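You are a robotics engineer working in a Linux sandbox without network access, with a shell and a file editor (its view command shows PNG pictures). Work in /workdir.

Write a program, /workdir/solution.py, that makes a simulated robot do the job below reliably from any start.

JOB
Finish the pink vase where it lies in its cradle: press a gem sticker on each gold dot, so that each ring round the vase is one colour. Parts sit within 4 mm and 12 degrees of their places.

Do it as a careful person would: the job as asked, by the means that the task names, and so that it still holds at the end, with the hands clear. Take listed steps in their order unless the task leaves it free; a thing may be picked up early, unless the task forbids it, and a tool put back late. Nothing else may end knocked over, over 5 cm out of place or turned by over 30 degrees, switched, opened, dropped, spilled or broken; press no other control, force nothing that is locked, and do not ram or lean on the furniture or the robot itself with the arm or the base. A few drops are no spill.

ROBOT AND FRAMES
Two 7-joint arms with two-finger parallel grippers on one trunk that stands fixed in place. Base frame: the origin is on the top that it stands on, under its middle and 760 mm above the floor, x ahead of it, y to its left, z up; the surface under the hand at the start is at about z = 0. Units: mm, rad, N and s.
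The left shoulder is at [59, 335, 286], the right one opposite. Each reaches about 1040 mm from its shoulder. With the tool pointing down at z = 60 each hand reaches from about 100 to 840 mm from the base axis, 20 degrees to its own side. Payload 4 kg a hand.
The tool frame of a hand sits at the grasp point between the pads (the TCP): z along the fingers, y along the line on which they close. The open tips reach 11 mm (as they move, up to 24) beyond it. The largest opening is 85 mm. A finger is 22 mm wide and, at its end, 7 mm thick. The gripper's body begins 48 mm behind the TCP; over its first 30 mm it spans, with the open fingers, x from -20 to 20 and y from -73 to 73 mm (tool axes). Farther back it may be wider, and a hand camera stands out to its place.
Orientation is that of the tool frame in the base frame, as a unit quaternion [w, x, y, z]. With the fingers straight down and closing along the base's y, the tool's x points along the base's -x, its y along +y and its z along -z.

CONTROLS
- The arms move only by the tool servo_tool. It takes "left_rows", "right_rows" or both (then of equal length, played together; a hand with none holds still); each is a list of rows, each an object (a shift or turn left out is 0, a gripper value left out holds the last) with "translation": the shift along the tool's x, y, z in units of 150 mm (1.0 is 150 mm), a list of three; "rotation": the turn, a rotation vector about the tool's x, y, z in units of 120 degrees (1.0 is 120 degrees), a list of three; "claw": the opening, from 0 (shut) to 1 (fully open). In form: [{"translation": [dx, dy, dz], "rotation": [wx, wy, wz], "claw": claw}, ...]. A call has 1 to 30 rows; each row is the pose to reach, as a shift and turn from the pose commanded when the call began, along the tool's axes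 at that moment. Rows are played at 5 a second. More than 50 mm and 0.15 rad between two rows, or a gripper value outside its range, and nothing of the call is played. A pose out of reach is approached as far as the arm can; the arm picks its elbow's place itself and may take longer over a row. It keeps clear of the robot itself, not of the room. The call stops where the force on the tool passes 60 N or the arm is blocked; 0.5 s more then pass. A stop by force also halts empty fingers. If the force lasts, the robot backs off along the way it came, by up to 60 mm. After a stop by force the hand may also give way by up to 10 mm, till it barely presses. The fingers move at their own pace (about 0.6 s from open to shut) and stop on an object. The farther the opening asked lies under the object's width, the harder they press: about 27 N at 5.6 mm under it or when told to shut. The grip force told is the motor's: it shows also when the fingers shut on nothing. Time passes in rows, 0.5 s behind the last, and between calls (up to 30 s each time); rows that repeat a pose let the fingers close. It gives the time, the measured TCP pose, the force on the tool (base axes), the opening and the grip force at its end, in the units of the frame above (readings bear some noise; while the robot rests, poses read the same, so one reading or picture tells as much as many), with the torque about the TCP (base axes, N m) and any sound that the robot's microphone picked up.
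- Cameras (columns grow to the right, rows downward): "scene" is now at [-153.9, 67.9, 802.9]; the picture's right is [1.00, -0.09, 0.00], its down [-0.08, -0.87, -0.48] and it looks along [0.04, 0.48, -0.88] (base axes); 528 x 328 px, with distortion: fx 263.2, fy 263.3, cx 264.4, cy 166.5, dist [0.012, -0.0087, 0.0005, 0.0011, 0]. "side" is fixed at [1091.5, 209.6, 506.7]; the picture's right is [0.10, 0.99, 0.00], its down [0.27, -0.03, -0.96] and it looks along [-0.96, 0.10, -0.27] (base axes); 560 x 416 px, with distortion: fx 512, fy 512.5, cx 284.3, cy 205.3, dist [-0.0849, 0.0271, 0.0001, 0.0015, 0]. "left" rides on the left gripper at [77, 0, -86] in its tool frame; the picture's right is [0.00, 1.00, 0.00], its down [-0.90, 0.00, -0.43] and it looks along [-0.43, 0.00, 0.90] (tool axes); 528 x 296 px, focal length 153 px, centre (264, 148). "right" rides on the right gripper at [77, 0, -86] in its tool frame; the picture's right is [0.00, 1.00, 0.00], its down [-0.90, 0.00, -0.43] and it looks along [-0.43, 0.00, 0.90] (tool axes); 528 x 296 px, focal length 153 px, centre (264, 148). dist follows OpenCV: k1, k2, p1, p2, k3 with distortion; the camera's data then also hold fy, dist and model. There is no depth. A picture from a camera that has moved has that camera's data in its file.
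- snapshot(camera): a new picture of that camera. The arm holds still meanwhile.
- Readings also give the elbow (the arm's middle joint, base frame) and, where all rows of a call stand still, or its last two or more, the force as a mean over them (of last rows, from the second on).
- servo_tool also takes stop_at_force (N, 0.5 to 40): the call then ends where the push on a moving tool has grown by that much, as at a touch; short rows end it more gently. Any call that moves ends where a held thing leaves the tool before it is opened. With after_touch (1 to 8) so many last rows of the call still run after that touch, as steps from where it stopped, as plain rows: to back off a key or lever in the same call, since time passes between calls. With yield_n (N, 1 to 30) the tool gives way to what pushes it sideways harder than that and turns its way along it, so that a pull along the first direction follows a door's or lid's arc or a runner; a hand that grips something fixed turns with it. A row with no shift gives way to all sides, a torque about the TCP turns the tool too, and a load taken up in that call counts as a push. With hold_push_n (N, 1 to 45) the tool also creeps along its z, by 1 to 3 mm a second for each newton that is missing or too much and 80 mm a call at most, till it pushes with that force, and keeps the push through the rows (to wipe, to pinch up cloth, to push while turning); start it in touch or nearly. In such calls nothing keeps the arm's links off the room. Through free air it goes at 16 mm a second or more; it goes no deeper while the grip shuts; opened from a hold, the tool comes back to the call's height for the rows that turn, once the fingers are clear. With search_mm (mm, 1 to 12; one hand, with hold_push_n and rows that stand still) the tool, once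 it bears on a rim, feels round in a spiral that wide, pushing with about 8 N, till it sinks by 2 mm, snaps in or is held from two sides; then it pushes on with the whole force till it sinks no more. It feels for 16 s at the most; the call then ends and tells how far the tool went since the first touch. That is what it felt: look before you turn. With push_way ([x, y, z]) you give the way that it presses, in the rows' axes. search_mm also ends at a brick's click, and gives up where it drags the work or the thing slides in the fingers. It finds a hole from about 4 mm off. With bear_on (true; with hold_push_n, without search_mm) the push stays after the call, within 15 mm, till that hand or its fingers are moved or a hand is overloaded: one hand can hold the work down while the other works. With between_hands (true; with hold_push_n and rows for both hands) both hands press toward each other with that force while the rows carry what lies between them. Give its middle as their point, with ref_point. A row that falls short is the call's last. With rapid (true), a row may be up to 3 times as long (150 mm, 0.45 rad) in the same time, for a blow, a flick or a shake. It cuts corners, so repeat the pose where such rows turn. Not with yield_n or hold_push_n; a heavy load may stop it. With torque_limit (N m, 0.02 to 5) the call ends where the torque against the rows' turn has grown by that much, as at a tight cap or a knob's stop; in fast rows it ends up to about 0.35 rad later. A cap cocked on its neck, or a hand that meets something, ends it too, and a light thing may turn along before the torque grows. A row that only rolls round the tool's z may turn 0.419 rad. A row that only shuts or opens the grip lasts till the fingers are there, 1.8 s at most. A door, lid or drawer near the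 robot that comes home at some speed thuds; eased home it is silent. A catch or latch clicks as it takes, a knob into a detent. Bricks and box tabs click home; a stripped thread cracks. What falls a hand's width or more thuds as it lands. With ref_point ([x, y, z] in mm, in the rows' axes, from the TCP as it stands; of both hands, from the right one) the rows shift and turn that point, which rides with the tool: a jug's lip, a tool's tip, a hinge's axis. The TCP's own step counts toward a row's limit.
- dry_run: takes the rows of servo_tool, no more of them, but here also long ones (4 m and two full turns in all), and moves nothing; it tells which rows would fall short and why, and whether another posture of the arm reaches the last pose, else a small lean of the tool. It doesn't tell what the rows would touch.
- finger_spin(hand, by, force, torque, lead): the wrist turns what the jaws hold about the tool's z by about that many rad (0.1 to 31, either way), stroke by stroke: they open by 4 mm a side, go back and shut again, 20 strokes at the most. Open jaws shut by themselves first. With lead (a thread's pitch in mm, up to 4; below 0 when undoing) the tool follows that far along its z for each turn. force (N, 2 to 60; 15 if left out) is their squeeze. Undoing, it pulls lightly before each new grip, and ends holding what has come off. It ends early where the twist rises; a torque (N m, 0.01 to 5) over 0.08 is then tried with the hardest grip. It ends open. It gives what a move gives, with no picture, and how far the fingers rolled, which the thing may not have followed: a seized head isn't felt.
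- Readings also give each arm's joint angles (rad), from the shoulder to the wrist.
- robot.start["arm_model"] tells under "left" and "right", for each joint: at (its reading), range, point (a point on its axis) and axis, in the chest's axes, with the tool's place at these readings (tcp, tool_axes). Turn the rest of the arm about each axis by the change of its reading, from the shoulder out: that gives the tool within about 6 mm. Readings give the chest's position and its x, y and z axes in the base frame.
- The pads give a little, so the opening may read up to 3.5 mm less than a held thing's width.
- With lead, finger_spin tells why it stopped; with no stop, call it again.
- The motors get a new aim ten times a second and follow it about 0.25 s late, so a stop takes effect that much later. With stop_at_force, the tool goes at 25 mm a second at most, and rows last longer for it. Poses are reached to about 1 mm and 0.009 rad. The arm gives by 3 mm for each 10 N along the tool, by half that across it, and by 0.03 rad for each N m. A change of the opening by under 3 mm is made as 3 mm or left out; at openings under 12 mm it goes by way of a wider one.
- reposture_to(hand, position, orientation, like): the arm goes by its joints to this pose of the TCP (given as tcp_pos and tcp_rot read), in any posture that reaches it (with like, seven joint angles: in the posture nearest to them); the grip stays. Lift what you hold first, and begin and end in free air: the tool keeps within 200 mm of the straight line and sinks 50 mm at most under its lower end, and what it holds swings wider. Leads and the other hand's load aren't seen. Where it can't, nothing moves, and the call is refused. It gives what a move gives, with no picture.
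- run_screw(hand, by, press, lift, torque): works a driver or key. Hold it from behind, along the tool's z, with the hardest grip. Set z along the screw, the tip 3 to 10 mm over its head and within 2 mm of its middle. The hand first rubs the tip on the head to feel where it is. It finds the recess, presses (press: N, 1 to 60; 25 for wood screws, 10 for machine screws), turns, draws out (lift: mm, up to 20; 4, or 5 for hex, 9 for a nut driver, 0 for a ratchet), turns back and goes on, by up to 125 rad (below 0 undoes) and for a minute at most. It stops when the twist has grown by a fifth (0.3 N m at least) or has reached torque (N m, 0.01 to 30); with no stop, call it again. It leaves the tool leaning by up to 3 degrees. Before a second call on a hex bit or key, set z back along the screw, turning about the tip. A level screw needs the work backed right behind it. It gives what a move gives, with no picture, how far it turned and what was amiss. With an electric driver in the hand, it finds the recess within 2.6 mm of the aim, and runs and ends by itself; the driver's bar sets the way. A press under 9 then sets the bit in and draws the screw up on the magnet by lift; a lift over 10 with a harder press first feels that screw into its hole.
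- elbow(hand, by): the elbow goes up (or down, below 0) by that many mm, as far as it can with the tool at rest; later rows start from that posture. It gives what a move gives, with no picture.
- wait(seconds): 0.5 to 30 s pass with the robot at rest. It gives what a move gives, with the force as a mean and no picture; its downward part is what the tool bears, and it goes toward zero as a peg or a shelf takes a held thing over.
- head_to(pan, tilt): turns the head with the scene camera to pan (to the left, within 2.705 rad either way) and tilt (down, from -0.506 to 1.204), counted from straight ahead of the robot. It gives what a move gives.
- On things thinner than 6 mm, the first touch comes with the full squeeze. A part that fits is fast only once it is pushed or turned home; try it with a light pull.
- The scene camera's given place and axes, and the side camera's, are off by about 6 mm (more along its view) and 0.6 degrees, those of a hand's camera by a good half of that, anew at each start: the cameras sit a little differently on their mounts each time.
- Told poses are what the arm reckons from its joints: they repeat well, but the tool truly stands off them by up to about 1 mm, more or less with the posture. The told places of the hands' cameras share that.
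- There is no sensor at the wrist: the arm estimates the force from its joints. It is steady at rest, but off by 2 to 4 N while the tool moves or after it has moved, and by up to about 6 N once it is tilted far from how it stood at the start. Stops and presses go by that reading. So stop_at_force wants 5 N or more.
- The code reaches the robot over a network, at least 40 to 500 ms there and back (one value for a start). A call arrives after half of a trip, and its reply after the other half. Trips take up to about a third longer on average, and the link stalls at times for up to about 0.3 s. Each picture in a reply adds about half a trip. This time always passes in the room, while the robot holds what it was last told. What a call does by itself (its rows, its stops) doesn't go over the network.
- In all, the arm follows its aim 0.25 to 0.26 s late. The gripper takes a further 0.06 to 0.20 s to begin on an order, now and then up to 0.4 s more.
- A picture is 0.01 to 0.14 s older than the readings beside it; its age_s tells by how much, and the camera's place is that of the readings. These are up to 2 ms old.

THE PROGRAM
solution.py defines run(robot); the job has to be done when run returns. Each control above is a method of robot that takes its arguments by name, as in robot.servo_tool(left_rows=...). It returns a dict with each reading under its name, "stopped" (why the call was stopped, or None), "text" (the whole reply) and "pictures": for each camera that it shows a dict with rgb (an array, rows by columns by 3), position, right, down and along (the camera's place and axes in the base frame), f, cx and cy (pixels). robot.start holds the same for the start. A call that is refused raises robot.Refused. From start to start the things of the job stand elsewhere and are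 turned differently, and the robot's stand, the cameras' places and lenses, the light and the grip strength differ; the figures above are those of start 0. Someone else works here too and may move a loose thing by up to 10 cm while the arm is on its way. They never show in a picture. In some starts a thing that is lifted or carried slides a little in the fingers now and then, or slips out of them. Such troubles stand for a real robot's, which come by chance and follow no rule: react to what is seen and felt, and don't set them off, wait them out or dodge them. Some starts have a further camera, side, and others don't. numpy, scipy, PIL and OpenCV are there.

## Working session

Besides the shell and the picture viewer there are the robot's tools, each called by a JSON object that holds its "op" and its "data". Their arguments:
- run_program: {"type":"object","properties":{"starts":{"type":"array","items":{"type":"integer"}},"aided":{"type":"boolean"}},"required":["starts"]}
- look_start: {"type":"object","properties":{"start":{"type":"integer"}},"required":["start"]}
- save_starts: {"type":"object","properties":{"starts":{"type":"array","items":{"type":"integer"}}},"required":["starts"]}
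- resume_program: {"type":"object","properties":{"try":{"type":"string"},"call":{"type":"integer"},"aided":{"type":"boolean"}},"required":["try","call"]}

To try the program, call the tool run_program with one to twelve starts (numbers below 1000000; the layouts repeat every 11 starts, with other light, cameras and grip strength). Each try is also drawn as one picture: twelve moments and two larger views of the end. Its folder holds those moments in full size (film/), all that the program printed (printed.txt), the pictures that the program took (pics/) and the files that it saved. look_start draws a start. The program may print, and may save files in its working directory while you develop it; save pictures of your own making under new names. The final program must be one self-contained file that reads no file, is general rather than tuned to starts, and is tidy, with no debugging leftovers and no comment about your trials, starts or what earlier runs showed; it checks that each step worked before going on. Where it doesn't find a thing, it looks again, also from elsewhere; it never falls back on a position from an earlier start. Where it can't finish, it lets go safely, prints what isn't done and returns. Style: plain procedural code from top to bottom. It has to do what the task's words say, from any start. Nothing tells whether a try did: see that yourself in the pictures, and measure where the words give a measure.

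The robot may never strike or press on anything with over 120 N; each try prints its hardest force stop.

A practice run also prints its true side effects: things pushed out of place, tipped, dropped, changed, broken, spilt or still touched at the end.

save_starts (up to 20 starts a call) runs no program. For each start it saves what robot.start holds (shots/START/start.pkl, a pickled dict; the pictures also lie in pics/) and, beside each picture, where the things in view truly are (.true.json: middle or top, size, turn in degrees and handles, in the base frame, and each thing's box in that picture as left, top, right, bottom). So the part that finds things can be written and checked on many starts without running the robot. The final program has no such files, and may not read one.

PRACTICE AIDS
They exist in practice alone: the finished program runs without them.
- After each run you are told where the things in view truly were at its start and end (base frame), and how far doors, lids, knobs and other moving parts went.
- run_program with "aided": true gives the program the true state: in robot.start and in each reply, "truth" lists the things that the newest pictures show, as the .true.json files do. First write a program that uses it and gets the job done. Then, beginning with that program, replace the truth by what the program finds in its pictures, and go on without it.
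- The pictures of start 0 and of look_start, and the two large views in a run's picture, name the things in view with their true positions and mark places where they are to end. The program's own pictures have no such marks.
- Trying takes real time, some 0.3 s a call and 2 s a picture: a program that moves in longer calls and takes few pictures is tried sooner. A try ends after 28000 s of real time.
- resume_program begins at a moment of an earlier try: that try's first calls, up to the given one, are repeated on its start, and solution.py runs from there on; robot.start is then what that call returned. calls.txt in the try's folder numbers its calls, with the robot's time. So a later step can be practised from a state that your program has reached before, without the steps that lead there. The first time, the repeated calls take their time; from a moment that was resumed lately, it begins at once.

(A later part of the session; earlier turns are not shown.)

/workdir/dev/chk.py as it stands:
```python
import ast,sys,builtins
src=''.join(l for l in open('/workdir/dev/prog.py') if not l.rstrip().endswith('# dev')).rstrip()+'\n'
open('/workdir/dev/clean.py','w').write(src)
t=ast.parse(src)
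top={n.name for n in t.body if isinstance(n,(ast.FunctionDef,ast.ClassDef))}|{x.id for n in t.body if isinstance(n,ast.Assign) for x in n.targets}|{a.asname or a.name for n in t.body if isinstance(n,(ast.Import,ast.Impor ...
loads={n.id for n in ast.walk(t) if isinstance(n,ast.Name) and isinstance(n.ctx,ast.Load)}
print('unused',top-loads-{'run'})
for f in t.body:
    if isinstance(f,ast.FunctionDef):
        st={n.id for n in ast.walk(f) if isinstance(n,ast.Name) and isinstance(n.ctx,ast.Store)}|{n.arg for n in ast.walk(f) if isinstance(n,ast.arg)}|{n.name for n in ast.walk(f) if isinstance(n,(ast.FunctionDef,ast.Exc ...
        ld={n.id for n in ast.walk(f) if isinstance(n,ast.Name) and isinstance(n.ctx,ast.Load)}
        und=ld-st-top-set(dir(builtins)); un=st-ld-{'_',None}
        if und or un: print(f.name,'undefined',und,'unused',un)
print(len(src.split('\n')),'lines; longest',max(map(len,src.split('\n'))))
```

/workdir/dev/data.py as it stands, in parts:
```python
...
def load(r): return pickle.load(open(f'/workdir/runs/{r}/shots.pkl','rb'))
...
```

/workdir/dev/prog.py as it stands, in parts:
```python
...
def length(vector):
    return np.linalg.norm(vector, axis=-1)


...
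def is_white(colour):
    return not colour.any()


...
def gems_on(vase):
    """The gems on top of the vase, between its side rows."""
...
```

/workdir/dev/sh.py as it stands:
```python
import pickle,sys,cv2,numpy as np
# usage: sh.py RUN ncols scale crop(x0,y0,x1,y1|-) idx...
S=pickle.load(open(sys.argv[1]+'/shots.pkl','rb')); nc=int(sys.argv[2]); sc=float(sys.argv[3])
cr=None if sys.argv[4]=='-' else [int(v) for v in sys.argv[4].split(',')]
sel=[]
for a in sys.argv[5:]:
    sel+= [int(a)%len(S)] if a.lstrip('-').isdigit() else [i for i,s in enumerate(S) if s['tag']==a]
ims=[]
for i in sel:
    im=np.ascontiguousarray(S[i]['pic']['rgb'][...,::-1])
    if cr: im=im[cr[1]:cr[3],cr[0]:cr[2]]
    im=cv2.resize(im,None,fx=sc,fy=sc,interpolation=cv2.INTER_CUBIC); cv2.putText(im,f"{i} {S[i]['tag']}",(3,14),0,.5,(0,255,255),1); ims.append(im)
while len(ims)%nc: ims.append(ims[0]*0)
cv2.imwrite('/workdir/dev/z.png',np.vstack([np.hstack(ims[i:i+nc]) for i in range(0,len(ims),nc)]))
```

```bash
cd /workdir/dev; cat t57.py | head -40; cat > t60.py <<'E'
import pickle,numpy as np,prog as P
np.set_printoptions(precision=1,suppress=True,linewidth=220)
D=pickle.load(open('final_surveys.pkl','rb'))
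print(len(D))
for d,i,v,T in D:
    G=P.gems_on(v)
    C=np.array([g.foot+g.normal*5.35 for g in G]).reshape(-1,3)
    e=[(P.length(T-c).min(),g.score,P.is_white(g.colour),np.degrees(np.arccos(g.normal[2]))) for g,c in zip(G,C)]
    print(d[-12:],i,len(G),len(T),'max %.1f'%max(x[0] for x in e),[np.array(x,float) for x in e if x[0]>5])
E
time python t60.py
```

```text
import pickle,numpy as np,prog as P,cv2
from types import SimpleNamespace as NS
np.set_printoptions(precision=1,suppress=True,linewidth=220)
D=pickle.load(open('final_surveys.pkl','rb'))
for d,i,v,T in D:
    sg=np.sign(v.top[1]); x0=85 if sg>0 else 15
    dots=np.array([(x+x0,(434.5+23.5*k)*sg,102.7) for k in range(7) for x in (-16.1,16.1)])
    v.sites=[NS(colour=np.array(c)) for c in ([0,0],[.55,.83],[-.78,.62],[-.85,-.52])]
    arm=NS(shoulder=np.array([60,330*sg,286.]))
    G=P.gems_on(v); top=[g for g in G if g.normal[2]>0.55]
    if len(top)!=len(T): print(d,i,len(T),len(top),len(G)-len(top))
    for g in P.strays_on(v,dots,[]):
        c=g.foot+g.normal*5.35; e=T[P.length(T-c).argmin()]-c if len(T) else None
        try: out,lean=P.plan_grasp_on_vase(arm,v,g,P.LEANS[0]); pl=(out,np.degrees(lean))
        except P.Missing: pl=None
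        print('  STRAY',d,i,g.foot,'ang %.0f'%np.degrees(np.arccos(g.normal[2])),'s %.2f'%g.score,g.colour,e,pl)
49Traceback (most recent call last):
  File "/workdir/dev/t60.py", line 9, in <module>
    print(d[-12:],i,len(G),len(T),'max %.1f'%max(x[0] for x in e),[np.array(x,float) for x in e if x[0]>5])
                                             ~~~^^^^^^^^^^^^^^^^^
ValueError: max() iterable argument is empty

real	0m4.811s
user	0m3.185s
sys	0m0.924s
```

```bash
cd /workdir/dev; sed -i 's/max(x\[0\] for x in e)/max([x[0] for x in e]+[0])/' t60.py; time python t60.py
```

```text
49
032_start126 7 0 0 max 0.0 []
032_start126 62 10 10 max 1.1 []
032_start127 7 0 0 max 0.0 []
032_start128 7 0 0 max 0.0 []
032_start129 7 0 0 max 0.0 []
032_start129 54 7 8 max 1.2 []
032_start129 88 9 10 max 1.1 []
032_start130 7 0 0 max 0.0 []
032_start131 7 0 0 max 0.0 []
032_start132 7 0 0 max 0.0 []
032_start132 62 10 10 max 2.1 []
032_start132 73 10 10 max 2.2 []
032_start133 7 0 0 max 0.0 []
032_start134 7 0 0 max 0.0 []
032_start135 7 0 0 max 0.0 []
032_start135 47 5 5 max 2.8 []
032_start135 102 10 10 max 0.8 []
032_start136 7 0 0 max 0.0 []
032_start136 39 4 4 max 1.1 []
033_start10 7 0 0 max 0.0 []
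033_start113 7 0 0 max 0.0 []
033_start128 7 0 0 max 0.0 []
033_start128 76 8 11 max 34.1 [array([ 5.5,  2.6,  0. , 36.1]), array([23.2,  1.8,  0. , 49.5]), array([34.1,  1.8,  0. , 46.2]), array([11.1,  1.2,  1. , 19.3]), array([11. ,  1.2,  1. , 23.1])]
033_start128 114 9 11 max 1.6 []
033_start129 7 0 0 max 0.0 []
033_start132 7 0 0 max 0.0 []
033_start135 7 0 0 max 0.0 []
033_start137 7 0 0 max 0.0 []
033_start138 7 0 0 max 0.0 []
033_start139 7 0 0 max 0.0 []
033_start140 7 0 0 max 0.0 []
033_start141 7 0 0 max 0.0 []
033_start142 7 0 0 max 0.0 []
034_start113 7 0 0 max 0.0 []
034_start128 7 0 0 max 0.0 []
034_start143 7 0 0 max 0.0 []
034_start144 7 0 0 max 0.0 []
034_start145 7 0 0 max 0.0 []
034_start146 7 0 0 max 0.0 []
034_start146 35 3 3 max 1.4 []
034_start146 62 4 5 max 2.0 []
034_start147 7 0 0 max 0.0 []
034_start148 7 0 0 max 0.0 []
034_start148 56 8 8 max 1.3 []
034_start148 97 11 11 max 1.4 []
034_start149 7 0 0 max 0.0 []
034_start150 7 0 0 max 0.0 []
034_start151 7 0 0 max 0.0 []
034_start152 7 0 0 max 0.0 []
real	2m4.385s
user	2m1.835s
sys	0m0.500s
```

```bash
cd /workdir; grep -n "rough\|fine\|TROUBLE\| site \|TEXT" runs/033_start128/log.txt | cut -c1-220 | tail -20; cat runs/033_start128/printed.txt; cd dev; python sh.py ../runs/033_start128 3 1 - 69 70 71 72 73 74 75 76
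```

```text
399:1272 #158 TEXT ['stops so far: 3, the hardest at 81 N']
403:1280 #159 TEXT ['stops so far: 3, the hardest at 81 N']
405:1281 #159 TEXT ['stops so far: 4, the hardest at 81 N', 'stopped in row 2 (left hand): the force on the tool passed its limit at 62 N (the readings are from after the stop); the commanded pose is now the measured one
406:1281 #159 TROUBLE the arm was stopped: stopped in row 2 (left hand): the force on the tool passed its limit at 62 N (the readings are from after the stop); the commanded pose is now the measured one
407:1282 #159 TEXT ['stops so far: 4, the hardest at 81 N']
408:1283 #159 TEXT ['stops so far: 4, the hardest at 81 N']
409:1286 #159 TEXT ['stops so far: 4, the hardest at 81 N']
411:1291 #159 TEXT ['stops so far: 4, the hardest at 81 N']
412:1294 #159 TEXT ['stops so far: 4, the hardest at 81 N']
414:1296 #160 TEXT ['stops so far: 4, the hardest at 81 N']
416:1298 #161 TEXT ['stops so far: 4, the hardest at 81 N']
418:1302 #162 TEXT ['stops so far: 4, the hardest at 81 N']
420:1305 #163 TEXT ['stops so far: 4, the hardest at 81 N']
422:1308 #164 TEXT ['stops so far: 4, the hardest at 81 N']
424:1311 #165 TEXT ['stops so far: 4, the hardest at 81 N']
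426:1314 #166 TEXT ['stops so far: 4, the hardest at 81 N']
428:1318 #167 TEXT ['stops so far: 4, the hardest at 81 N']
430:1322 #167 rough [ 85.74 504.29 106.74] [-0.  1.  0.]
431:1322 #167 fine [ 83.53 504.28  64.49] [-0.01  1.    0.  ] BA 1 [6] rms 0.03 [ 0. -0. -0.] [0. 0. 0.] None sway 0.4
432:1322 #167 site [102.11 505.03 102.13] [0.44 0.   0.9 ] 42.0 [0. 0.]
Looking again: the arm was stopped: stopped in row 12 (left hand): the force on the tool passed its limit at 60 N (the readings are from after the stop); the commanded pose is now the measured one.
Looking again: the arm was stopped: stopped in row 12 (left hand): the force on the tool passed its limit at 60 N (the readings are from after the stop); the commanded pose is now the measured one.
Looking again: the arm was stopped: stopped in row 12 (left hand): the force on the tool passed its limit at 81 N (the readings are from after the stop); the commanded pose is now the measured one.
Looking again: the arm was stopped: stopped in row 2 (left hand): the force on the tool passed its limit at 62 N (the readings are from after the stop); the commanded pose is now the measured one.
Not done: 1 gold dots are still bare.
```

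View /workdir/dev/z.png

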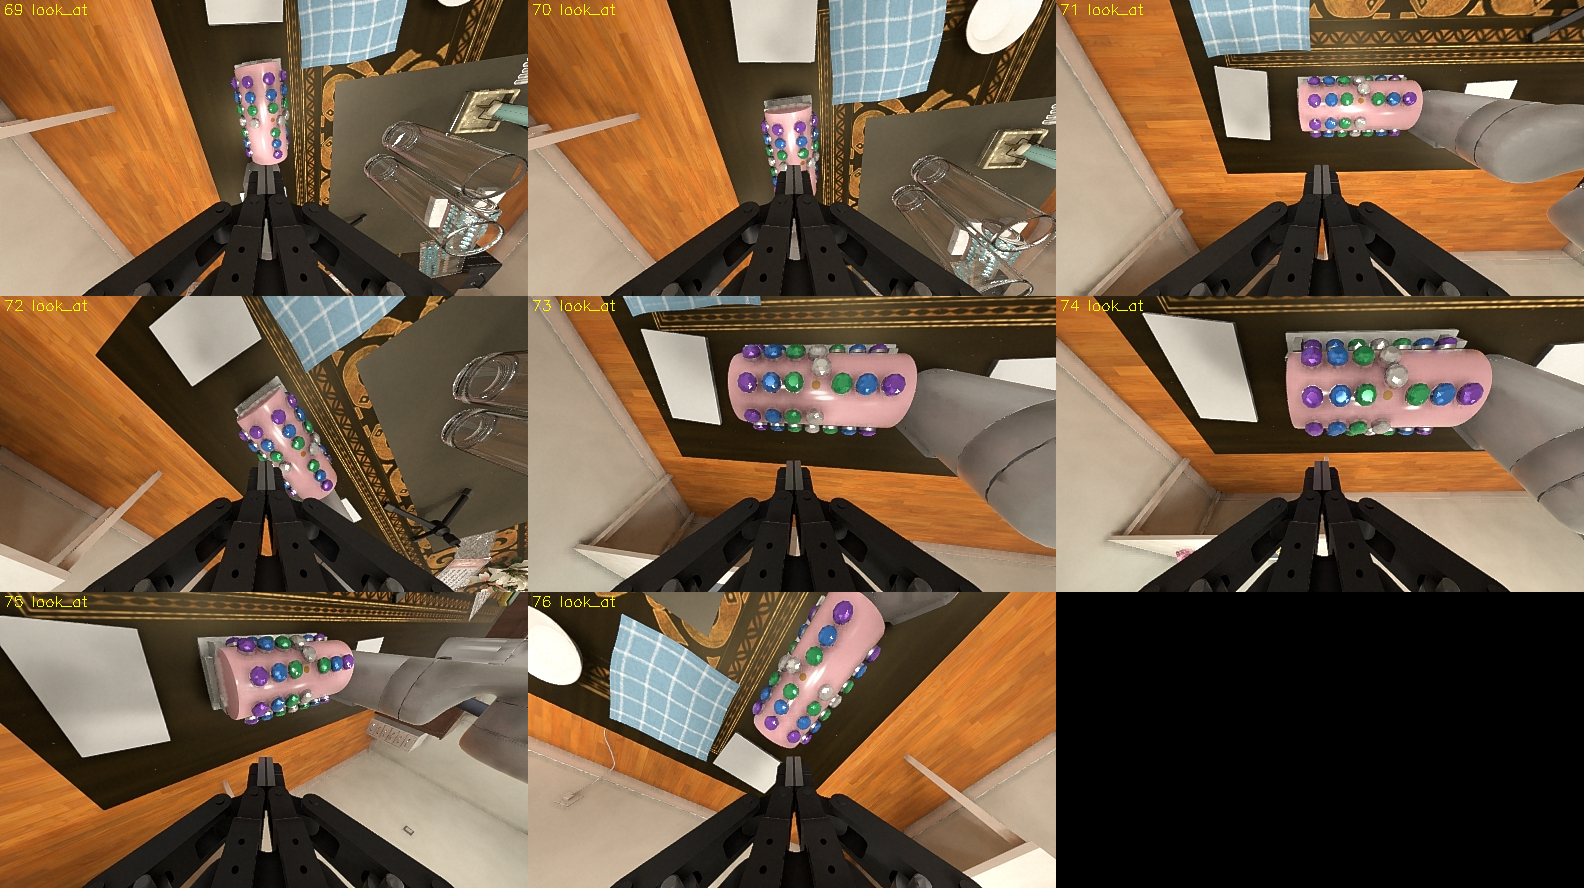

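```bash
cd /workdir; grep -h "rough" runs/03[4-8]*/log.txt | python -c "
import sys,re,numpy as np
R=[]
for l in sys.stdin:
    v=[float(x) for x in re.findall(r'-?\d+\.?\d*',l.split('rough')[1])]
    sg=np.sign(v[1]); R.append([v[0]-(85 if sg>0 else 15),abs(v[1])-505,v[2],np.degrees(np.arctan2(v[3],abs(v[4])))])
R=np.array(R); print(len(R)); print(np.percentile(R,[0,2,10,50,90,98,100],axis=0).round(1))
"; grep -c "force" runs/03[4-8]*/log.txt | grep -v ":0"
```

```text
109
[[ -7.4  -9.2 104.4  -1.1]
 [ -4.8  -8.1 105.6  -1.1]
 [ -2.   -6.4 105.9  -0.6]
 [  0.   -3.9 106.    0. ]
 [  2.8   0.  106.6   1.1]
 [  4.4   3.2 107.2   1.1]
 [  4.7   6.1 110.1   1.7]]
```

```bash
cd /workdir/dev; cat prog.py droptest.py > ../solution.py
```

```text
(no output)
```

{"op": "run_program", "data": {"starts": [167,171,166,175,176,177], "aided": true}}

```text
start 167: the program ran to its end; ended at 452 s after 279 calls; force stops 0; side effects: none; picture: runs/039_start167/film.png
truly, at the start (base frame, mm): gem sticker middle [-9.0, 710.0, 14.0], turned -88.0 degrees; gem sticker middle [79.0, 197.0, 14.0], turned -85.0 degrees; gem sticker middle [-11.0, 760.0, 14.0], turned -88.0 degrees; gem sticker middle [83.0, 147.0, 14.0], turned -85.0 degrees; gem sticker middle [85.0, 714.0, 14.0], turned -88.0 degrees; gem sticker middle [125.0, 201.0, 14.0], turned -85.0 degrees; gem sticker middle [83.0, 763.0, 14.0], turned -88.0 degrees; gem sticker middle [32.0, 193.0, 14.0], turned -85.0 degrees; gem sticker middle [36.0, 144.0, 14.0], turned -85.0 degrees; gem sticker middle [36.0, 762.0, 14.0], turned -88.0 degrees; gem sticker middle [38.0, 712.0, 14.0], turned -88.0 degrees; table tripod middle [264.0, 84.0, 67.0], turned 8.0 degrees; tripod leg middle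 [336.0, 94.0, 26.0], turned to -0.0 degrees (shut 0.0, open 62.0); medium vase middle [429.0, 388.0, 96.0], turned -90.0 degrees; tripod leg middle [237.0, 18.0, 26.0], turned to -0.0 degrees (shut 0.0, open 62.0); tall vase middle [394.0, 297.0, 113.0], turned -90.0 degrees
truly, at the end (base frame, mm): gem sticker middle [-10.0, 710.0, 14.0], turned -88.0 degrees; gem sticker middle [79.0, 197.0, 14.0], turned -85.0 degrees; gem sticker middle [103.0, 482.0, 108.0], turned -102.0 degrees; gem sticker middle [67.0, 504.0, 108.0], turned 53.0 degrees; gem sticker middle [84.0, 713.0, 14.0], turned -88.0 degrees; gem sticker middle [103.0, 458.0, 108.0], turned 73.0 degrees; gem sticker middle [83.0, 763.0, 14.0], turned -88.0 degrees; gem sticker middle [103.0, 434.0, 108.0], turned 148.0 degrees; gem sticker middle [36.0, 143.0, 14.0], turned -85.0 degrees; gem sticker middle [36.0, 762.0, 14.0], turned -88.0 degrees; gem sticker middle [104.0, 504.0, 108.0], turned -94.0 degrees; sticker tile middle [81.0, 172.0, 5.0], turned -85.0 degrees; tripod leg middle [221.0, 141.0, 26.0], turned to -0.0 degrees (shut 0.0, open 62.0); table tripod middle [264.0, 84.0, 67.0], turned 8.0 degrees; tripod leg middle [237.0, 18.0, 26.0], turned to -0.0 degrees (shut 0.0, open 62.0); tripod leg middle [336.0, 94.0, 26.0], turned to -0.0 degrees (shut 0.0, open 62.0)
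truly, parts that move: tripod leg turns from 0 (shut) to 62 (open) degrees: -0 at the start, -0 to -0 on the way, -0 at the end; tripod leg turns from 0 (shut) to 62 (open) degrees: -0 at the start, -0 to -0 on the way, -0 at the end; loaded glue stick slides from 0 (shut) to 95 (open) mm: 0 at the start, 0 to 0 on the way, 0 at the end; wire stand turns from 0 (shut) to 100 (open) degrees: -0 at the start, -0 to -0 on the way, -0 at the end; tripod leg turns from 0 (shut) to 62 (open) degrees: -0 at the start, -0 to -0 on the way, -0 at the end; tripod leg turns from 0 (shut) to 62 (open) degrees: -0 at the start, -0 to -0 on the way, -0 at the end
Looking again: let go.

start 171: the program ran to its end; ended at 384 s after 238 calls; force stops 0; side effects: none; picture: runs/039_start171/film.png
truly, at the start (base frame, mm): gem sticker middle [20.0, 706.0, 14.0], turned -94.0 degrees; gem sticker middle [96.0, 220.0, 14.0], turned -102.0 degrees; gem sticker middle [23.0, 756.0, 14.0], turned -94.0 degrees; gem sticker middle [85.0, 171.0, 14.0], turned -102.0 degrees; gem sticker middle [113.0, 700.0, 14.0], turned -94.0 degrees; gem sticker middle [142.0, 210.0, 14.0], turned -102.0 degrees; gem sticker middle [117.0, 750.0, 14.0], turned -94.0 degrees; gem sticker middle [50.0, 230.0, 14.0], turned -102.0 degrees; gem sticker middle [39.0, 181.0, 14.0], turned -102.0 degrees; gem sticker middle [70.0, 753.0, 14.0], turned -94.0 degrees; gem sticker middle [66.0, 703.0, 14.0], turned -94.0 degrees; table tripod middle [264.0, 84.0, 67.0], turned 8.0 degrees; tripod leg middle [336.0, 94.0, 26.0], turned to -0.0 degrees (shut 0.0, open 62.0); tripod leg middle [237.0, 18.0, 26.0], turned to -0.0 degrees (shut 0.0, open 62.0); tripod leg middle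 [221.0, 141.0, 26.0], turned to -0.0 degrees (shut 0.0, open 62.0); medium vase middle [429.0, 388.0, 96.0], turned -90.0 degrees
truly, at the end (base frame, mm): gem sticker middle [103.0, 435.0, 108.0], turned -104.0 degrees; gem sticker middle [96.0, 220.0, 14.0], turned -102.0 degrees; gem sticker middle [104.0, 482.0, 108.0], turned -104.0 degrees; gem sticker middle [85.0, 171.0, 14.0], turned -102.0 degrees; gem sticker middle [114.0, 700.0, 14.0], turned -94.0 degrees; gem sticker middle [142.0, 210.0, 14.0], turned -102.0 degrees; gem sticker middle [117.0, 750.0, 14.0], turned -94.0 degrees; gem sticker middle [50.0, 230.0, 14.0], turned -102.0 degrees; gem sticker middle [104.0, 458.0, 108.0], turned 143.0 degrees; gem sticker middle [70.0, 753.0, 14.0], turned -94.0 degrees; gem sticker middle [67.0, 703.0, 14.0], turned -94.0 degrees; sticker tile middle [90.0, 196.0, 5.0], turned -102.0 degrees; tripod leg middle [221.0, 141.0, 26.0], turned to -0.0 degrees (shut 0.0, open 62.0); table tripod middle [264.0, 84.0, 67.0], turned 8.0 degrees; tripod leg middle [237.0, 18.0, 26.0], turned to -0.0 degrees (shut 0.0, open 62.0); tripod leg middle [336.0, 94.0, 26.0], turned to -0.0 degrees (shut 0.0, open 62.0)
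truly, parts that move: tripod leg turns from 0 (shut) to 62 (open) degrees: -0 at the start, -0 to -0 on the way, -0 at the end; tripod leg turns from 0 (shut) to 62 (open) degrees: -0 at the start, -0 to -0 on the way, -0 at the end; tripod leg turns from 0 (shut) to 62 (open) degrees: -0 at the start, -0 to -0 on the way, -0 at the end; tripod leg turns from 0 (shut) to 62 (open) degrees: -0 at the start, -0 to -0 on the way, -0 at the end
Looking again: let go.

start 166: the program ran to its end; ended at 559 s after 296 calls; force stops 0; side effects: none; picture: runs/039_start166/film.png
truly, at the start (base frame, mm): gem sticker middle [134.0, -706.0, 14.0], turned 85.0 degrees; gem sticker middle [62.0, -189.0, 14.0], turned 124.0 degrees; gem sticker middle [130.0, -756.0, 14.0], turned 85.0 degrees; gem sticker middle [34.0, -147.0, 14.0], turned 124.0 degrees; gem sticker middle [40.0, -698.0, 14.0], turned 85.0 degrees; gem sticker middle [22.0, -215.0, 14.0], turned 124.0 degrees; gem sticker middle [36.0, -748.0, 14.0], turned 85.0 degrees; gem sticker middle [101.0, -163.0, 14.0], turned 124.0 degrees; gem sticker middle [73.0, -121.0, 14.0], turned 124.0 degrees; gem sticker middle [83.0, -752.0, 14.0], turned 85.0 degrees; gem sticker middle [87.0, -702.0, 14.0], turned 85.0 degrees
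truly, at the end (base frame, mm): gem sticker middle [-3.0, -435.0, 108.0], turned 76.0 degrees; gem sticker middle [-3.0, -458.0, 108.0], turned -16.0 degrees; gem sticker middle [129.0, -756.0, 14.0], turned 85.0 degrees; gem sticker middle [-3.0, -505.0, 108.0], turned -9.0 degrees; gem sticker middle [40.0, -698.0, 14.0], turned 85.0 degrees; gem sticker middle [22.0, -214.0, 14.0], turned 124.0 degrees; gem sticker middle [35.0, -748.0, 14.0], turned 85.0 degrees; gem sticker middle [101.0, -163.0, 14.0], turned 124.0 degrees; gem sticker middle [73.0, -121.0, 14.0], turned 124.0 degrees; gem sticker middle [-3.0, -482.0, 108.0], turned 77.0 degrees; gem sticker middle [33.0, -503.0, 108.0], turned 76.0 degrees; sticker tile middle [48.0, -168.0, 5.0], turned 124.0 degrees; tripod leg middle [-121.0, -141.0, 26.0], turned to -0.0 degrees (shut 0.0, open 62.0); table tripod middle [-164.0, -84.0, 67.0], turned -172.0 degrees; tripod leg middle [-137.0, -18.0, 26.0], turned to -0.0 degrees (shut 0.0, open 62.0); tripod leg middle [-236.0, -94.0, 26.0], turned to -0.0 degrees (shut 0.0, open 62.0)
truly, parts that move: tripod leg turns from 0 (shut) to 62 (open) degrees: -0 at the start, -0 to -0 on the way, -0 at the end; tripod leg turns from 0 (shut) to 62 (open) degrees: -0 at the start, -0 to -0 on the way, -0 at the end; tripod leg turns from 0 (shut) to 62 (open) degrees: -0 at the start, -0 to -0 on the way, -0 at the end; tripod leg turns from 0 (shut) to 62 (open) degrees: -0 at the start, -0 to -0 on the way, -0 at the end
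Looking again: let go.

start 175: the program ran to its end; ended at 564 s after 316 calls; force stops 0; side effects: none; picture: runs/039_start175/film.png
truly, at the start (base frame, mm): gem sticker middle [-14.0, 719.0, 14.0], turned -99.0 degrees; gem sticker middle [112.0, 212.0, 14.0], turned -121.0 degrees; gem sticker middle [-6.0, 769.0, 14.0], turned -99.0 degrees; gem sticker middle [86.0, 170.0, 14.0], turned -121.0 degrees; gem sticker middle [79.0, 705.0, 14.0], turned -99.0 degrees; gem sticker middle [152.0, 188.0, 14.0], turned -121.0 degrees; gem sticker middle [87.0, 754.0, 14.0], turned -99.0 degrees; gem sticker middle [72.0, 237.0, 14.0], turned -121.0 degrees; gem sticker middle [46.0, 194.0, 14.0], turned -121.0 degrees; gem sticker middle [41.0, 761.0, 14.0], turned -99.0 degrees; gem sticker middle [33.0, 712.0, 14.0], turned -99.0 degrees; table tripod middle [264.0, 84.0, 67.0], turned 8.0 degrees; tripod leg middle [336.0, 94.0, 26.0], turned to -0.0 degrees (shut 0.0, open 62.0); medium vase middle [429.0, 388.0, 96.0], turned -90.0 degrees; tall vase middle [394.0, 297.0, 113.0], turned -90.0 degrees; tripod leg middle [237.0, 18.0, 26.0], turned to -0.0 degrees (shut 0.0, open 62.0)
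truly, at the end (base frame, mm): gem sticker middle [103.0, 434.0, 108.0], turned -104.0 degrees; gem sticker middle [112.0, 212.0, 14.0], turned -121.0 degrees; gem sticker middle [103.0, 528.0, 108.0], turned -105.0 degrees; gem sticker middle [66.0, 505.0, 108.0], turned 40.0 degrees; gem sticker middle [103.0, 481.0, 108.0], turned -104.0 degrees; gem sticker middle [152.0, 188.0, 14.0], turned -121.0 degrees; gem sticker middle [87.0, 754.0, 14.0], turned -99.0 degrees; gem sticker middle [72.0, 237.0, 14.0], turned -121.0 degrees; gem sticker middle [103.0, 457.0, 108.0], turned 17.0 degrees; gem sticker middle [40.0, 761.0, 14.0], turned -99.0 degrees; gem sticker middle [103.0, 505.0, 108.0], turned -103.0 degrees; sticker tile middle [99.0, 191.0, 5.0], turned -121.0 degrees; tripod leg middle [221.0, 141.0, 26.0], turned to -0.0 degrees (shut 0.0, open 62.0); table tripod middle [264.0, 84.0, 67.0], turned 8.0 degrees; tripod leg middle [237.0, 18.0, 26.0], turned to -0.0 degrees (shut 0.0, open 62.0); tripod leg middle [336.0, 94.0, 26.0], turned to -0.0 degrees (shut 0.0, open 62.0)
truly, parts that move: tripod leg turns from 0 (shut) to 62 (open) degrees: -0 at the start, -0 to -0 on the way, -0 at the end; tripod leg turns from 0 (shut) to 62 (open) degrees: -0 at the start, -0 to -0 on the way, -0 at the end; tripod leg turns from 0 (shut) to 62 (open) degrees: -0 at the start, -0 to -0 on the way, -0 at the end; loaded glue stick slides from 0 (shut) to 95 (open) mm: 0 at the start, 0 to 0 on the way, 0 at the end; wire stand turns from 0 (shut) to 100 (open) degrees: -0 at the start, -0 to -0 on the way, -0 at the end; tripod leg turns from 0 (shut) to 62 (open) degrees: -0 at the start, -0 to -0 on the way, -0 at the end
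Looking again: let go.

start 176: the program ran to its end; ended at 527 s after 349 calls; force stops 0; side effects: none; picture: runs/039_start176/film.png
truly, at the start (base frame, mm): gem sticker middle [5.0, 717.0, 14.0], turned -98.0 degrees; gem sticker middle [54.0, 210.0, 14.0], turned -65.0 degrees; gem sticker middle [12.0, 766.0, 14.0], turned -98.0 degrees; gem sticker middle [75.0, 164.0, 14.0], turned -65.0 degrees; gem sticker middle [98.0, 704.0, 14.0], turned -98.0 degrees; gem sticker middle [97.0, 229.0, 14.0], turned -65.0 degrees; gem sticker middle [105.0, 754.0, 14.0], turned -98.0 degrees; gem sticker middle [11.0, 190.0, 14.0], turned -65.0 degrees; gem sticker middle [32.0, 144.0, 14.0], turned -65.0 degrees; gem sticker middle [58.0, 760.0, 14.0], turned -98.0 degrees; gem sticker middle [52.0, 710.0, 14.0], turned -98.0 degrees; medium vase middle [429.0, 388.0, 96.0], turned -90.0 degrees; table tripod middle [264.0, 84.0, 67.0], turned 8.0 degrees; tall vase middle [394.0, 297.0, 113.0], turned -90.0 degrees; tripod leg middle [336.0, 94.0, 26.0], turned to -0.0 degrees (shut 0.0, open 62.0); tripod leg middle [237.0, 18.0, 26.0], turned to -0.0 degrees (shut 0.0, open 62.0)
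truly, at the end (base frame, mm): gem sticker middle [6.0, 717.0, 14.0], turned -98.0 degrees; gem sticker middle [104.0, 457.0, 108.0], turned 76.0 degrees; gem sticker middle [104.0, 528.0, 108.0], turned -105.0 degrees; gem sticker middle [67.0, 504.0, 108.0], turned 76.0 degrees; gem sticker middle [99.0, 704.0, 14.0], turned -98.0 degrees; gem sticker middle [97.0, 229.0, 14.0], turned -65.0 degrees; gem sticker middle [104.0, 434.0, 107.0], turned -93.0 degrees; gem sticker middle [11.0, 190.0, 14.0], turned -65.0 degrees; gem sticker middle [32.0, 144.0, 14.0], turned -65.0 degrees; gem sticker middle [103.0, 481.0, 108.0], turned -105.0 degrees; gem sticker middle [104.0, 506.0, 107.0], turned -104.0 degrees; sticker tile middle [65.0, 187.0, 5.0], turned -65.0 degrees; tripod leg middle [221.0, 141.0, 26.0], turned to -0.0 degrees (shut 0.0, open 62.0); table tripod middle [264.0, 84.0, 67.0], turned 8.0 degrees; tripod leg middle [237.0, 18.0, 26.0], turned to -0.0 degrees (shut 0.0, open 62.0); marbled cradle middle [85.0, 505.0, 22.0], turned -90.0 degrees
truly, parts that move: tripod leg turns from 0 (shut) to 62 (open) degrees: -0 at the start, -0 to -0 on the way, -0 at the end; tripod leg turns from 0 (shut) to 62 (open) degrees: -0 at the start, -0 to -0 on the way, -0 at the end; tripod leg turns from 0 (shut) to 62 (open) degrees: -0 at the start, -0 to -0 on the way, -0 at the end; tripod leg turns from 0 (shut) to 62 (open) degrees: -0 at the start, -0 to -0 on the way, -0 at the end
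Looking again: let go.

start 177: the program ran to its end; ended at 364 s after 158 calls; force stops 0; side effects: none; picture: runs/039_start177/film.png
truly, at the start (base frame, mm): gem sticker middle [134.0, -706.0, 14.0], turned 85.0 degrees; gem sticker middle [62.0, -189.0, 14.0], turned 124.0 degrees; gem sticker middle [130.0, -756.0, 14.0], turned 85.0 degrees; gem sticker middle [34.0, -147.0, 14.0], turned 124.0 degrees; gem sticker middle [40.0, -698.0, 14.0], turned 85.0 degrees; gem sticker middle [22.0, -215.0, 14.0], turned 124.0 degrees; gem sticker middle [36.0, -748.0, 14.0], turned 85.0 degrees; gem sticker middle [101.0, -163.0, 14.0], turned 124.0 degrees; gem sticker middle [73.0, -121.0, 14.0], turned 124.0 degrees; gem sticker middle [83.0, -752.0, 14.0], turned 85.0 degrees; gem sticker middle [87.0, -702.0, 14.0], turned 85.0 degrees
truly, at the end (base frame, mm): gem sticker middle [134.0, -706.0, 14.0], turned 85.0 degrees; gem sticker middle [62.0, -189.0, 14.0], turned 124.0 degrees; gem sticker middle [130.0, -756.0, 14.0], turned 85.0 degrees; gem sticker middle [34.0, -147.0, 14.0], turned 124.0 degrees; gem sticker middle [40.0, -698.0, 14.0], turned 85.0 degrees; gem sticker middle [22.0, -215.0, 14.0], turned 124.0 degrees; gem sticker middle [-128.0, -477.0, 5.0], turned -61.0 degrees; gem sticker middle [101.0, -163.0, 14.0], turned 124.0 degrees; gem sticker middle [73.0, -121.0, 14.0], turned 124.0 degrees; gem sticker middle [83.0, -752.0, 14.0], turned 85.0 degrees; gem sticker middle [87.0, -702.0, 14.0], turned 85.0 degrees; pink vase middle [15.0, -505.0, 60.0], turned 90.0 degrees; marbled cradle middle [15.0, -505.0, 22.0], turned 90.0 degrees; sticker tile middle [85.0, -727.0, 5.0], turned 85.0 degrees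; sticker tile middle [48.0, -168.0, 5.0], turned 124.0 degrees; polishing cloth middle [-177.0, -683.0, 1.0], its own corners [[-71.0, -780.0, 1.0], [-79.0, -583.0, 1.0], [-277.0, -590.0, 1.0], [-269.0, -787.0, 1.0]], 100% lying open
truly, parts that move: tripod leg turns from 0 (shut) to 62 (open) degrees: -0 at the start, -0 to -0 on the way, -0 at the end; tripod leg turns from 0 (shut) to 62 (open) degrees: -0 at the start, -0 to -0 on the way, -0 at the end; tripod leg turns from 0 (shut) to 62 (open) degrees: -0 at the start, -0 to -0 on the way, -0 at the end; tripod leg turns from 0 (shut) to 62 (open) degrees: -0 at the start, -0 to -0 on the way, -0 at the end
Looking again: let go.
```

```bash
cd /workdir; for s in 166 167 171 175 176 177; do echo == $s; awk '/DROP/{p=1} p' runs/039_start$s/log.txt | grep -v "travel\| site \| gem \|rough\|fine\|POSTURE\| spot " | cut -c1-200; done
```

```text
== 166
375 #30 DROP at [  28.31 -510.45  103.84] 4.223839891122256
383 #30 TROUBLE let go
430 #38 hidden [array([  31.5 , -505.25,  102.67])] gems on 5
430 #38 GEM [  30.49 -510.15  102.79] [  31.5  -505.25  102.67]
430 #38 stray [  30.49 -510.15  102.79] [0.35 0.   0.94] 1.29 [ 0. -1.  0.] 20.0
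460 #39 push 11.0:11.0 0.9 0.1 -0.6 0.2 1.0 0.7 1.5 1.1 1.6 1.0 0.3 0.2 2.0 0.8 3.4 7.7 -5.0:-3.4
462 #39 settle -1.9 -1.3 0.1
464 #39 grip 19.9
466 #39 low to [  48. -511.  151.] [-1.1  0.3  0.1  2.3  0.2  1.  -0.5]
468 #40 dot [-0.01  0.73  0.  ]
487 #40 push 7.0:7.0 0.3 0.3 1.4 1.4 -0.9 -2.1 -4.4 -3.6 -3.7 -2.6 0.0 4.0 3.8 6.8 -4.2:-1.2
487 #40 held -0.9 prior 0.0
492 #41 released h -1.2 slide -0.3 true [-0.64 -1.51  0.16]
496 #42 done -0.0 -1.8 1.47 true [-0.64 -1.51  0.16]
558 #51 LOOSE 6 SITES 6
== 167
301 #30 DROP at [ 71.41 510.18 103.89] 4.155388324868957
308 #30 TROUBLE let go
346 #38 hidden [array([ 68.85, 505.22, 102.94])] gems on 5
346 #38 GEM [ 70.3  510.64 103.66] [ 68.85 505.22 102.94]
346 #38 stray [ 70.3  510.64 103.66] [-0.34  0.    0.94] 1.15 [0.01 1.   0.  ] 20.0
375 #39 push 11.0:11.1 -0.8 -0.9 0.4 0.6 0.8 -0.8 0.7 0.6 -0.5 -0.7 0.1 -1.0 -1.0 -0.3 0.9 3.5 6.4 -6.0:-3.8
376 #39 settle -2.3 -2.3 0.1
378 #39 grip 20.0
379 #39 low to [ 53. 512. 152.] [-1.7  0.3  0.2  2.2 -0.3  1.1  0.7]
381 #40 dot [ 0.04 -0.59  0.02]
395 #40 push 7.0:7.4 -0.3 -0.4 -0.4 -0.1 0.8 0.7 -0.4 0.5 0.7 0.8 2.9 4.6 -2.6:-1.2
395 #40 held -0.3 prior 0.0
400 #41 released h -1.2 slide -0.0 true [-0.19 -0.64  0.03]
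404 #42 done 0.2 -0.6 1.51 true [-0.19 -0.64  0.03]
451 #51 LOOSE 6 SITES 6
== 171
211 #22 DROP at [ 91.65 487.44 105.71] 4.998875963383808
218 #22 TROUBLE let go
254 #30 hidden [array([101.3 , 481.55, 103.04])] gems on 3
254 #30 GEM [ 96.01 486.03 104.8 ] [101.3  481.55 103.04]
254 #30 stray [ 96.01 486.03 104.8 ] [ 0.28 -0.    0.96] 2.90 [0.01 1.   0.  ] 20.0
280 #31 push 11.0:11.1 0.0 0.6 0.6 0.5 0.1 -0.9 -0.4 -0.5 0.2 0.6 0.6 1.3 1.6 1.5 2.8 5.4 -5.0:-3.5
282 #31 settle -2.0 -1.0 0.1
284 #31 grip 20.1
285 #31 low to [110. 487. 154.] [-1.2  0.3 -0.1  2.3  0.1  1.  -0.6]
287 #32 dot [-0.01  0.22  0.  ]
300 #32 push 7.0:7.0 0.6 0.7 0.5 0.0 0.1 -0.6 -0.1 -0.3 -0.4 1.7 2.4 5.6 -2.6:-0.6
300 #32 held 0.4 prior 0.0
305 #33 released h -0.6 slide -5.1 true [-5.08  1.23 -0.07]
306 #34 settle 0.0 0.0 -0.1
308 #34 grip 19.2
311 #35 dot [-0.09  0.01  0.04]
324 #35 push 7.0:7.5 -0.4 -0.7 -0.7 -0.5 -1.3 -1.2 -1.3 -0.7 -0.4 1.7 1.9 6.5 -2.6:-0.3
324 #35 held 0.6 prior 0.0
330 #36 released h -0.3 slide -0.6 true [-0.72  0.44  0.26]
333 #37 done -0.4 -0.2 2.76 true [-0.72  0.44  0.26]
384 #46 LOOSE 8 SITES 8
== 175
393 #34 DROP at [ 96.11 528.25 104.98] 3.265559998267863
401 #34 TROUBLE let go
444 #42 hidden [array([100.71, 527.95, 103.39])] gems on 6
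444 #42 GEM [ 99.55 529.13 103.86] [100.71 527.95 103.39]
444 #42 stray [ 99.55 529.13 103.86] [0.34 0.   0.94] 2.88 [-0.01  1.    0.  ] 20.0
474 #43 push 11.0:11.1 1.3 2.0 3.5 3.0 2.9 1.3 2.5 2.4 2.0 3.0 2.2 2.2 1.2 0.4 3.1 4.7 -5.0:-3.6
475 #43 settle -2.1 -2.1 -0.0
477 #43 grip 19.7
479 #43 low to [117. 530. 152.] [-1.2  0.4 -0.1  2.1  0.2  1.1 -0.7]
480 #44 dot [-0.09  0.06  0.04]
498 #44 push 7.0:7.1 -0.8 -0.7 0.8 -0.7 -1.8 -1.8 -0.9 -1.0 -0.9 -0.4 2.1 3.8 6.4 -3.4:-1.0
498 #44 held -0.5 prior 0.0
504 #45 released h -1.0 slide -0.3 true [-0.46 -0.02 -0.21]
508 #46 done -0.0 -0.3 2.78 true [-0.46 -0.02 -0.21]
564 #55 LOOSE 5 SITES 5
== 176
351 #34 DROP at [ 92.93 539.08 105.35] 4.499743210175211
358 #34 TROUBLE let go
394 #42 hidden [array([101.45, 528.51, 102.78]), array([101.42, 552.2 , 102.99])] gems on 6
394 #42 GEM [ 96.21 538.25 104.76] [101.45 528.51 102.78]
394 #42 stray [ 96.21 538.25 104.76] [0.26 0.   0.97] 2.82 [-0.  1.  0.] 20.0
421 #43 push 11.0:10.9 -0.4 -0.4 -0.6 -0.9 -1.0 -0.6 -0.9 -0.5 -0.3 -0.6 -0.5 -0.4 -0.3 0.1 1.9 3.2 5.8 -6.0:-3.6
422 #43 settle -2.1 -2.1 -0.1
424 #43 grip 20.0
425 #43 low to [109. 539. 154.] [-1.2  0.4 -0.   2.1  0.1  1.1 -0.5]
427 #44 dot [ 0.32 -0.34 -0.13]
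441 #44 push 7.0:6.4 0.0 -0.0 0.2 0.1 0.1 0.0 -0.2 -0.4 -0.4 1.2 3.4 3.8 6.5 -3.4:-0.8
441 #44 held -1.2 prior 0.0
446 #45 released h -0.8 slide -5.2 true [-4.44 -1.16  0.16]
448 #46 settle 0.0 0.0 -0.3
450 #46 grip 19.2
453 #47 dot [ 0.12 -0.34 -0.05]
465 #47 push 7.0:6.8 0.1 0.0 0.2 0.4 0.5 0.6 0.6 0.5 0.6 1.8 4.3 -1.8:-0.7
465 #47 held -0.3 prior -0.5
470 #48 released h -0.7 slide 0.1 true [-0.19 -0.16  0.45]
473 #49 done -0.0 -0.5 2.77 true [-0.19 -0.16  0.45]
527 #58 LOOSE 5 SITES 5
== 177
133 #14 DROP at [  -4.06 -447.16  101.69] 4.1425826284956315
141 #14 TROUBLE let go
182 #22 hidden [] gems on 0
364 #46 LOOSE 14 SITES 11
```

```bash
cd /workdir; awk '/DROP/{p=1} p' runs/039_start177/log.txt | grep " gem \| spot " | cut -c1-200; cd dev; cp prog.py prog_v7.py; python chk.py; cp clean.py ../solution.py; grep -n "dev\|pickle\|log(arm\|SHOTS\|truth" ../solution.py; python -m pyflakes ../solution.py 2>&1 | head
```

```text
182 #22 spot [ -29.9 -448.3  151. ]
200 #25 gem [  44.36 -388.74    9.  ] [0. 0.] 0.87 0.83
200 #25 gem [  75.5  -541.91    9.  ] [0. 0.] 0.78 0.82
200 #25 gem [  94.05 -535.46    9.  ] [0. 0.] 0.67 0.71
200 #25 gem [  85.36 -582.17    0.  ] [0. 0.] 0.91 0.59
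200 #25 spot [ 100.8  -726.74   16.  ]
218 #28 gem [ 129.9  -755.12    9.  ] [-0.88 -0.48] 2.83 2.93
218 #28 gem [  83.18 -751.11    9.  ] [-0.88 -0.48] 2.80 2.91
218 #28 gem [ 134.15 -705.53    9.  ] [0.5  0.87] 2.75 2.90
218 #28 gem [  40.66 -697.28    9.  ] [-0.87 -0.5 ] 2.74 2.84
218 #28 gem [  87.34 -701.95    9.  ] [0. 0.] 0.96 1.10
218 #28 spot [  75.77 -160.9    16.  ]
246 #31 gem [ 100.27 -163.29    9.  ] [0.49 0.87] 2.82 2.90
246 #31 gem [  61.12 -189.18    9.  ] [-0.77  0.64] 2.68 2.81
246 #31 gem [  22.07 -215.18    9.  ] [-0.76  0.65] 2.64 2.77
246 #31 gem [  72.78 -121.87    9.  ] [-0.79  0.61] 2.68 2.73
246 #31 gem [  34.03 -147.76    9.  ] [0. 0.] 0.92 1.03
246 #31 spot [  44.36 -388.74    9.  ]
279 #34 gem [  35.28 -386.01    9.  ] [0. 0.] 0.84 0.80
279 #34 spot [  75.5  -541.91    9.  ]
297 #37 spot [  40.66 -697.28    9.  ]
314 #40 gem [ 129.26 -755.01    9.  ] [-0.88 -0.48] 2.86 3.02
314 #40 gem [ 133.71 -705.54    9.  ] [0.5  0.87] 2.85 3.01
314 #40 gem [  40.6  -697.59    9.  ] [-0.89 -0.46] 2.83 2.96
314 #40 gem [  82.95 -751.01    9.  ] [-0.88 -0.48] 2.80 2.92
314 #40 gem [  87.07 -701.78    9.  ] [0. 0.] 0.88 1.01
314 #40 spot [  22.07 -215.18    9.  ]
342 #43 gem [ 100.34 -163.32    9.  ] [0.49 0.87] 2.85 3.00
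342 #43 gem [  61.23 -189.11    9.  ] [-0.79  0.61] 2.75 2.87
342 #43 gem [  22.3  -215.23    9.  ] [-0.76  0.65] 2.71 2.81
342 #43 gem [  72.92 -121.85    9.  ] [-0.78  0.62] 2.61 2.77
342 #43 gem [  33.92 -147.73    9.  ] [0. 0.] 0.92 0.98
342 #43 spot [ 150.11 -500.48  106.16]
unused set()
1127 lines; longest 128
python3.13: No module named pyflakes
```

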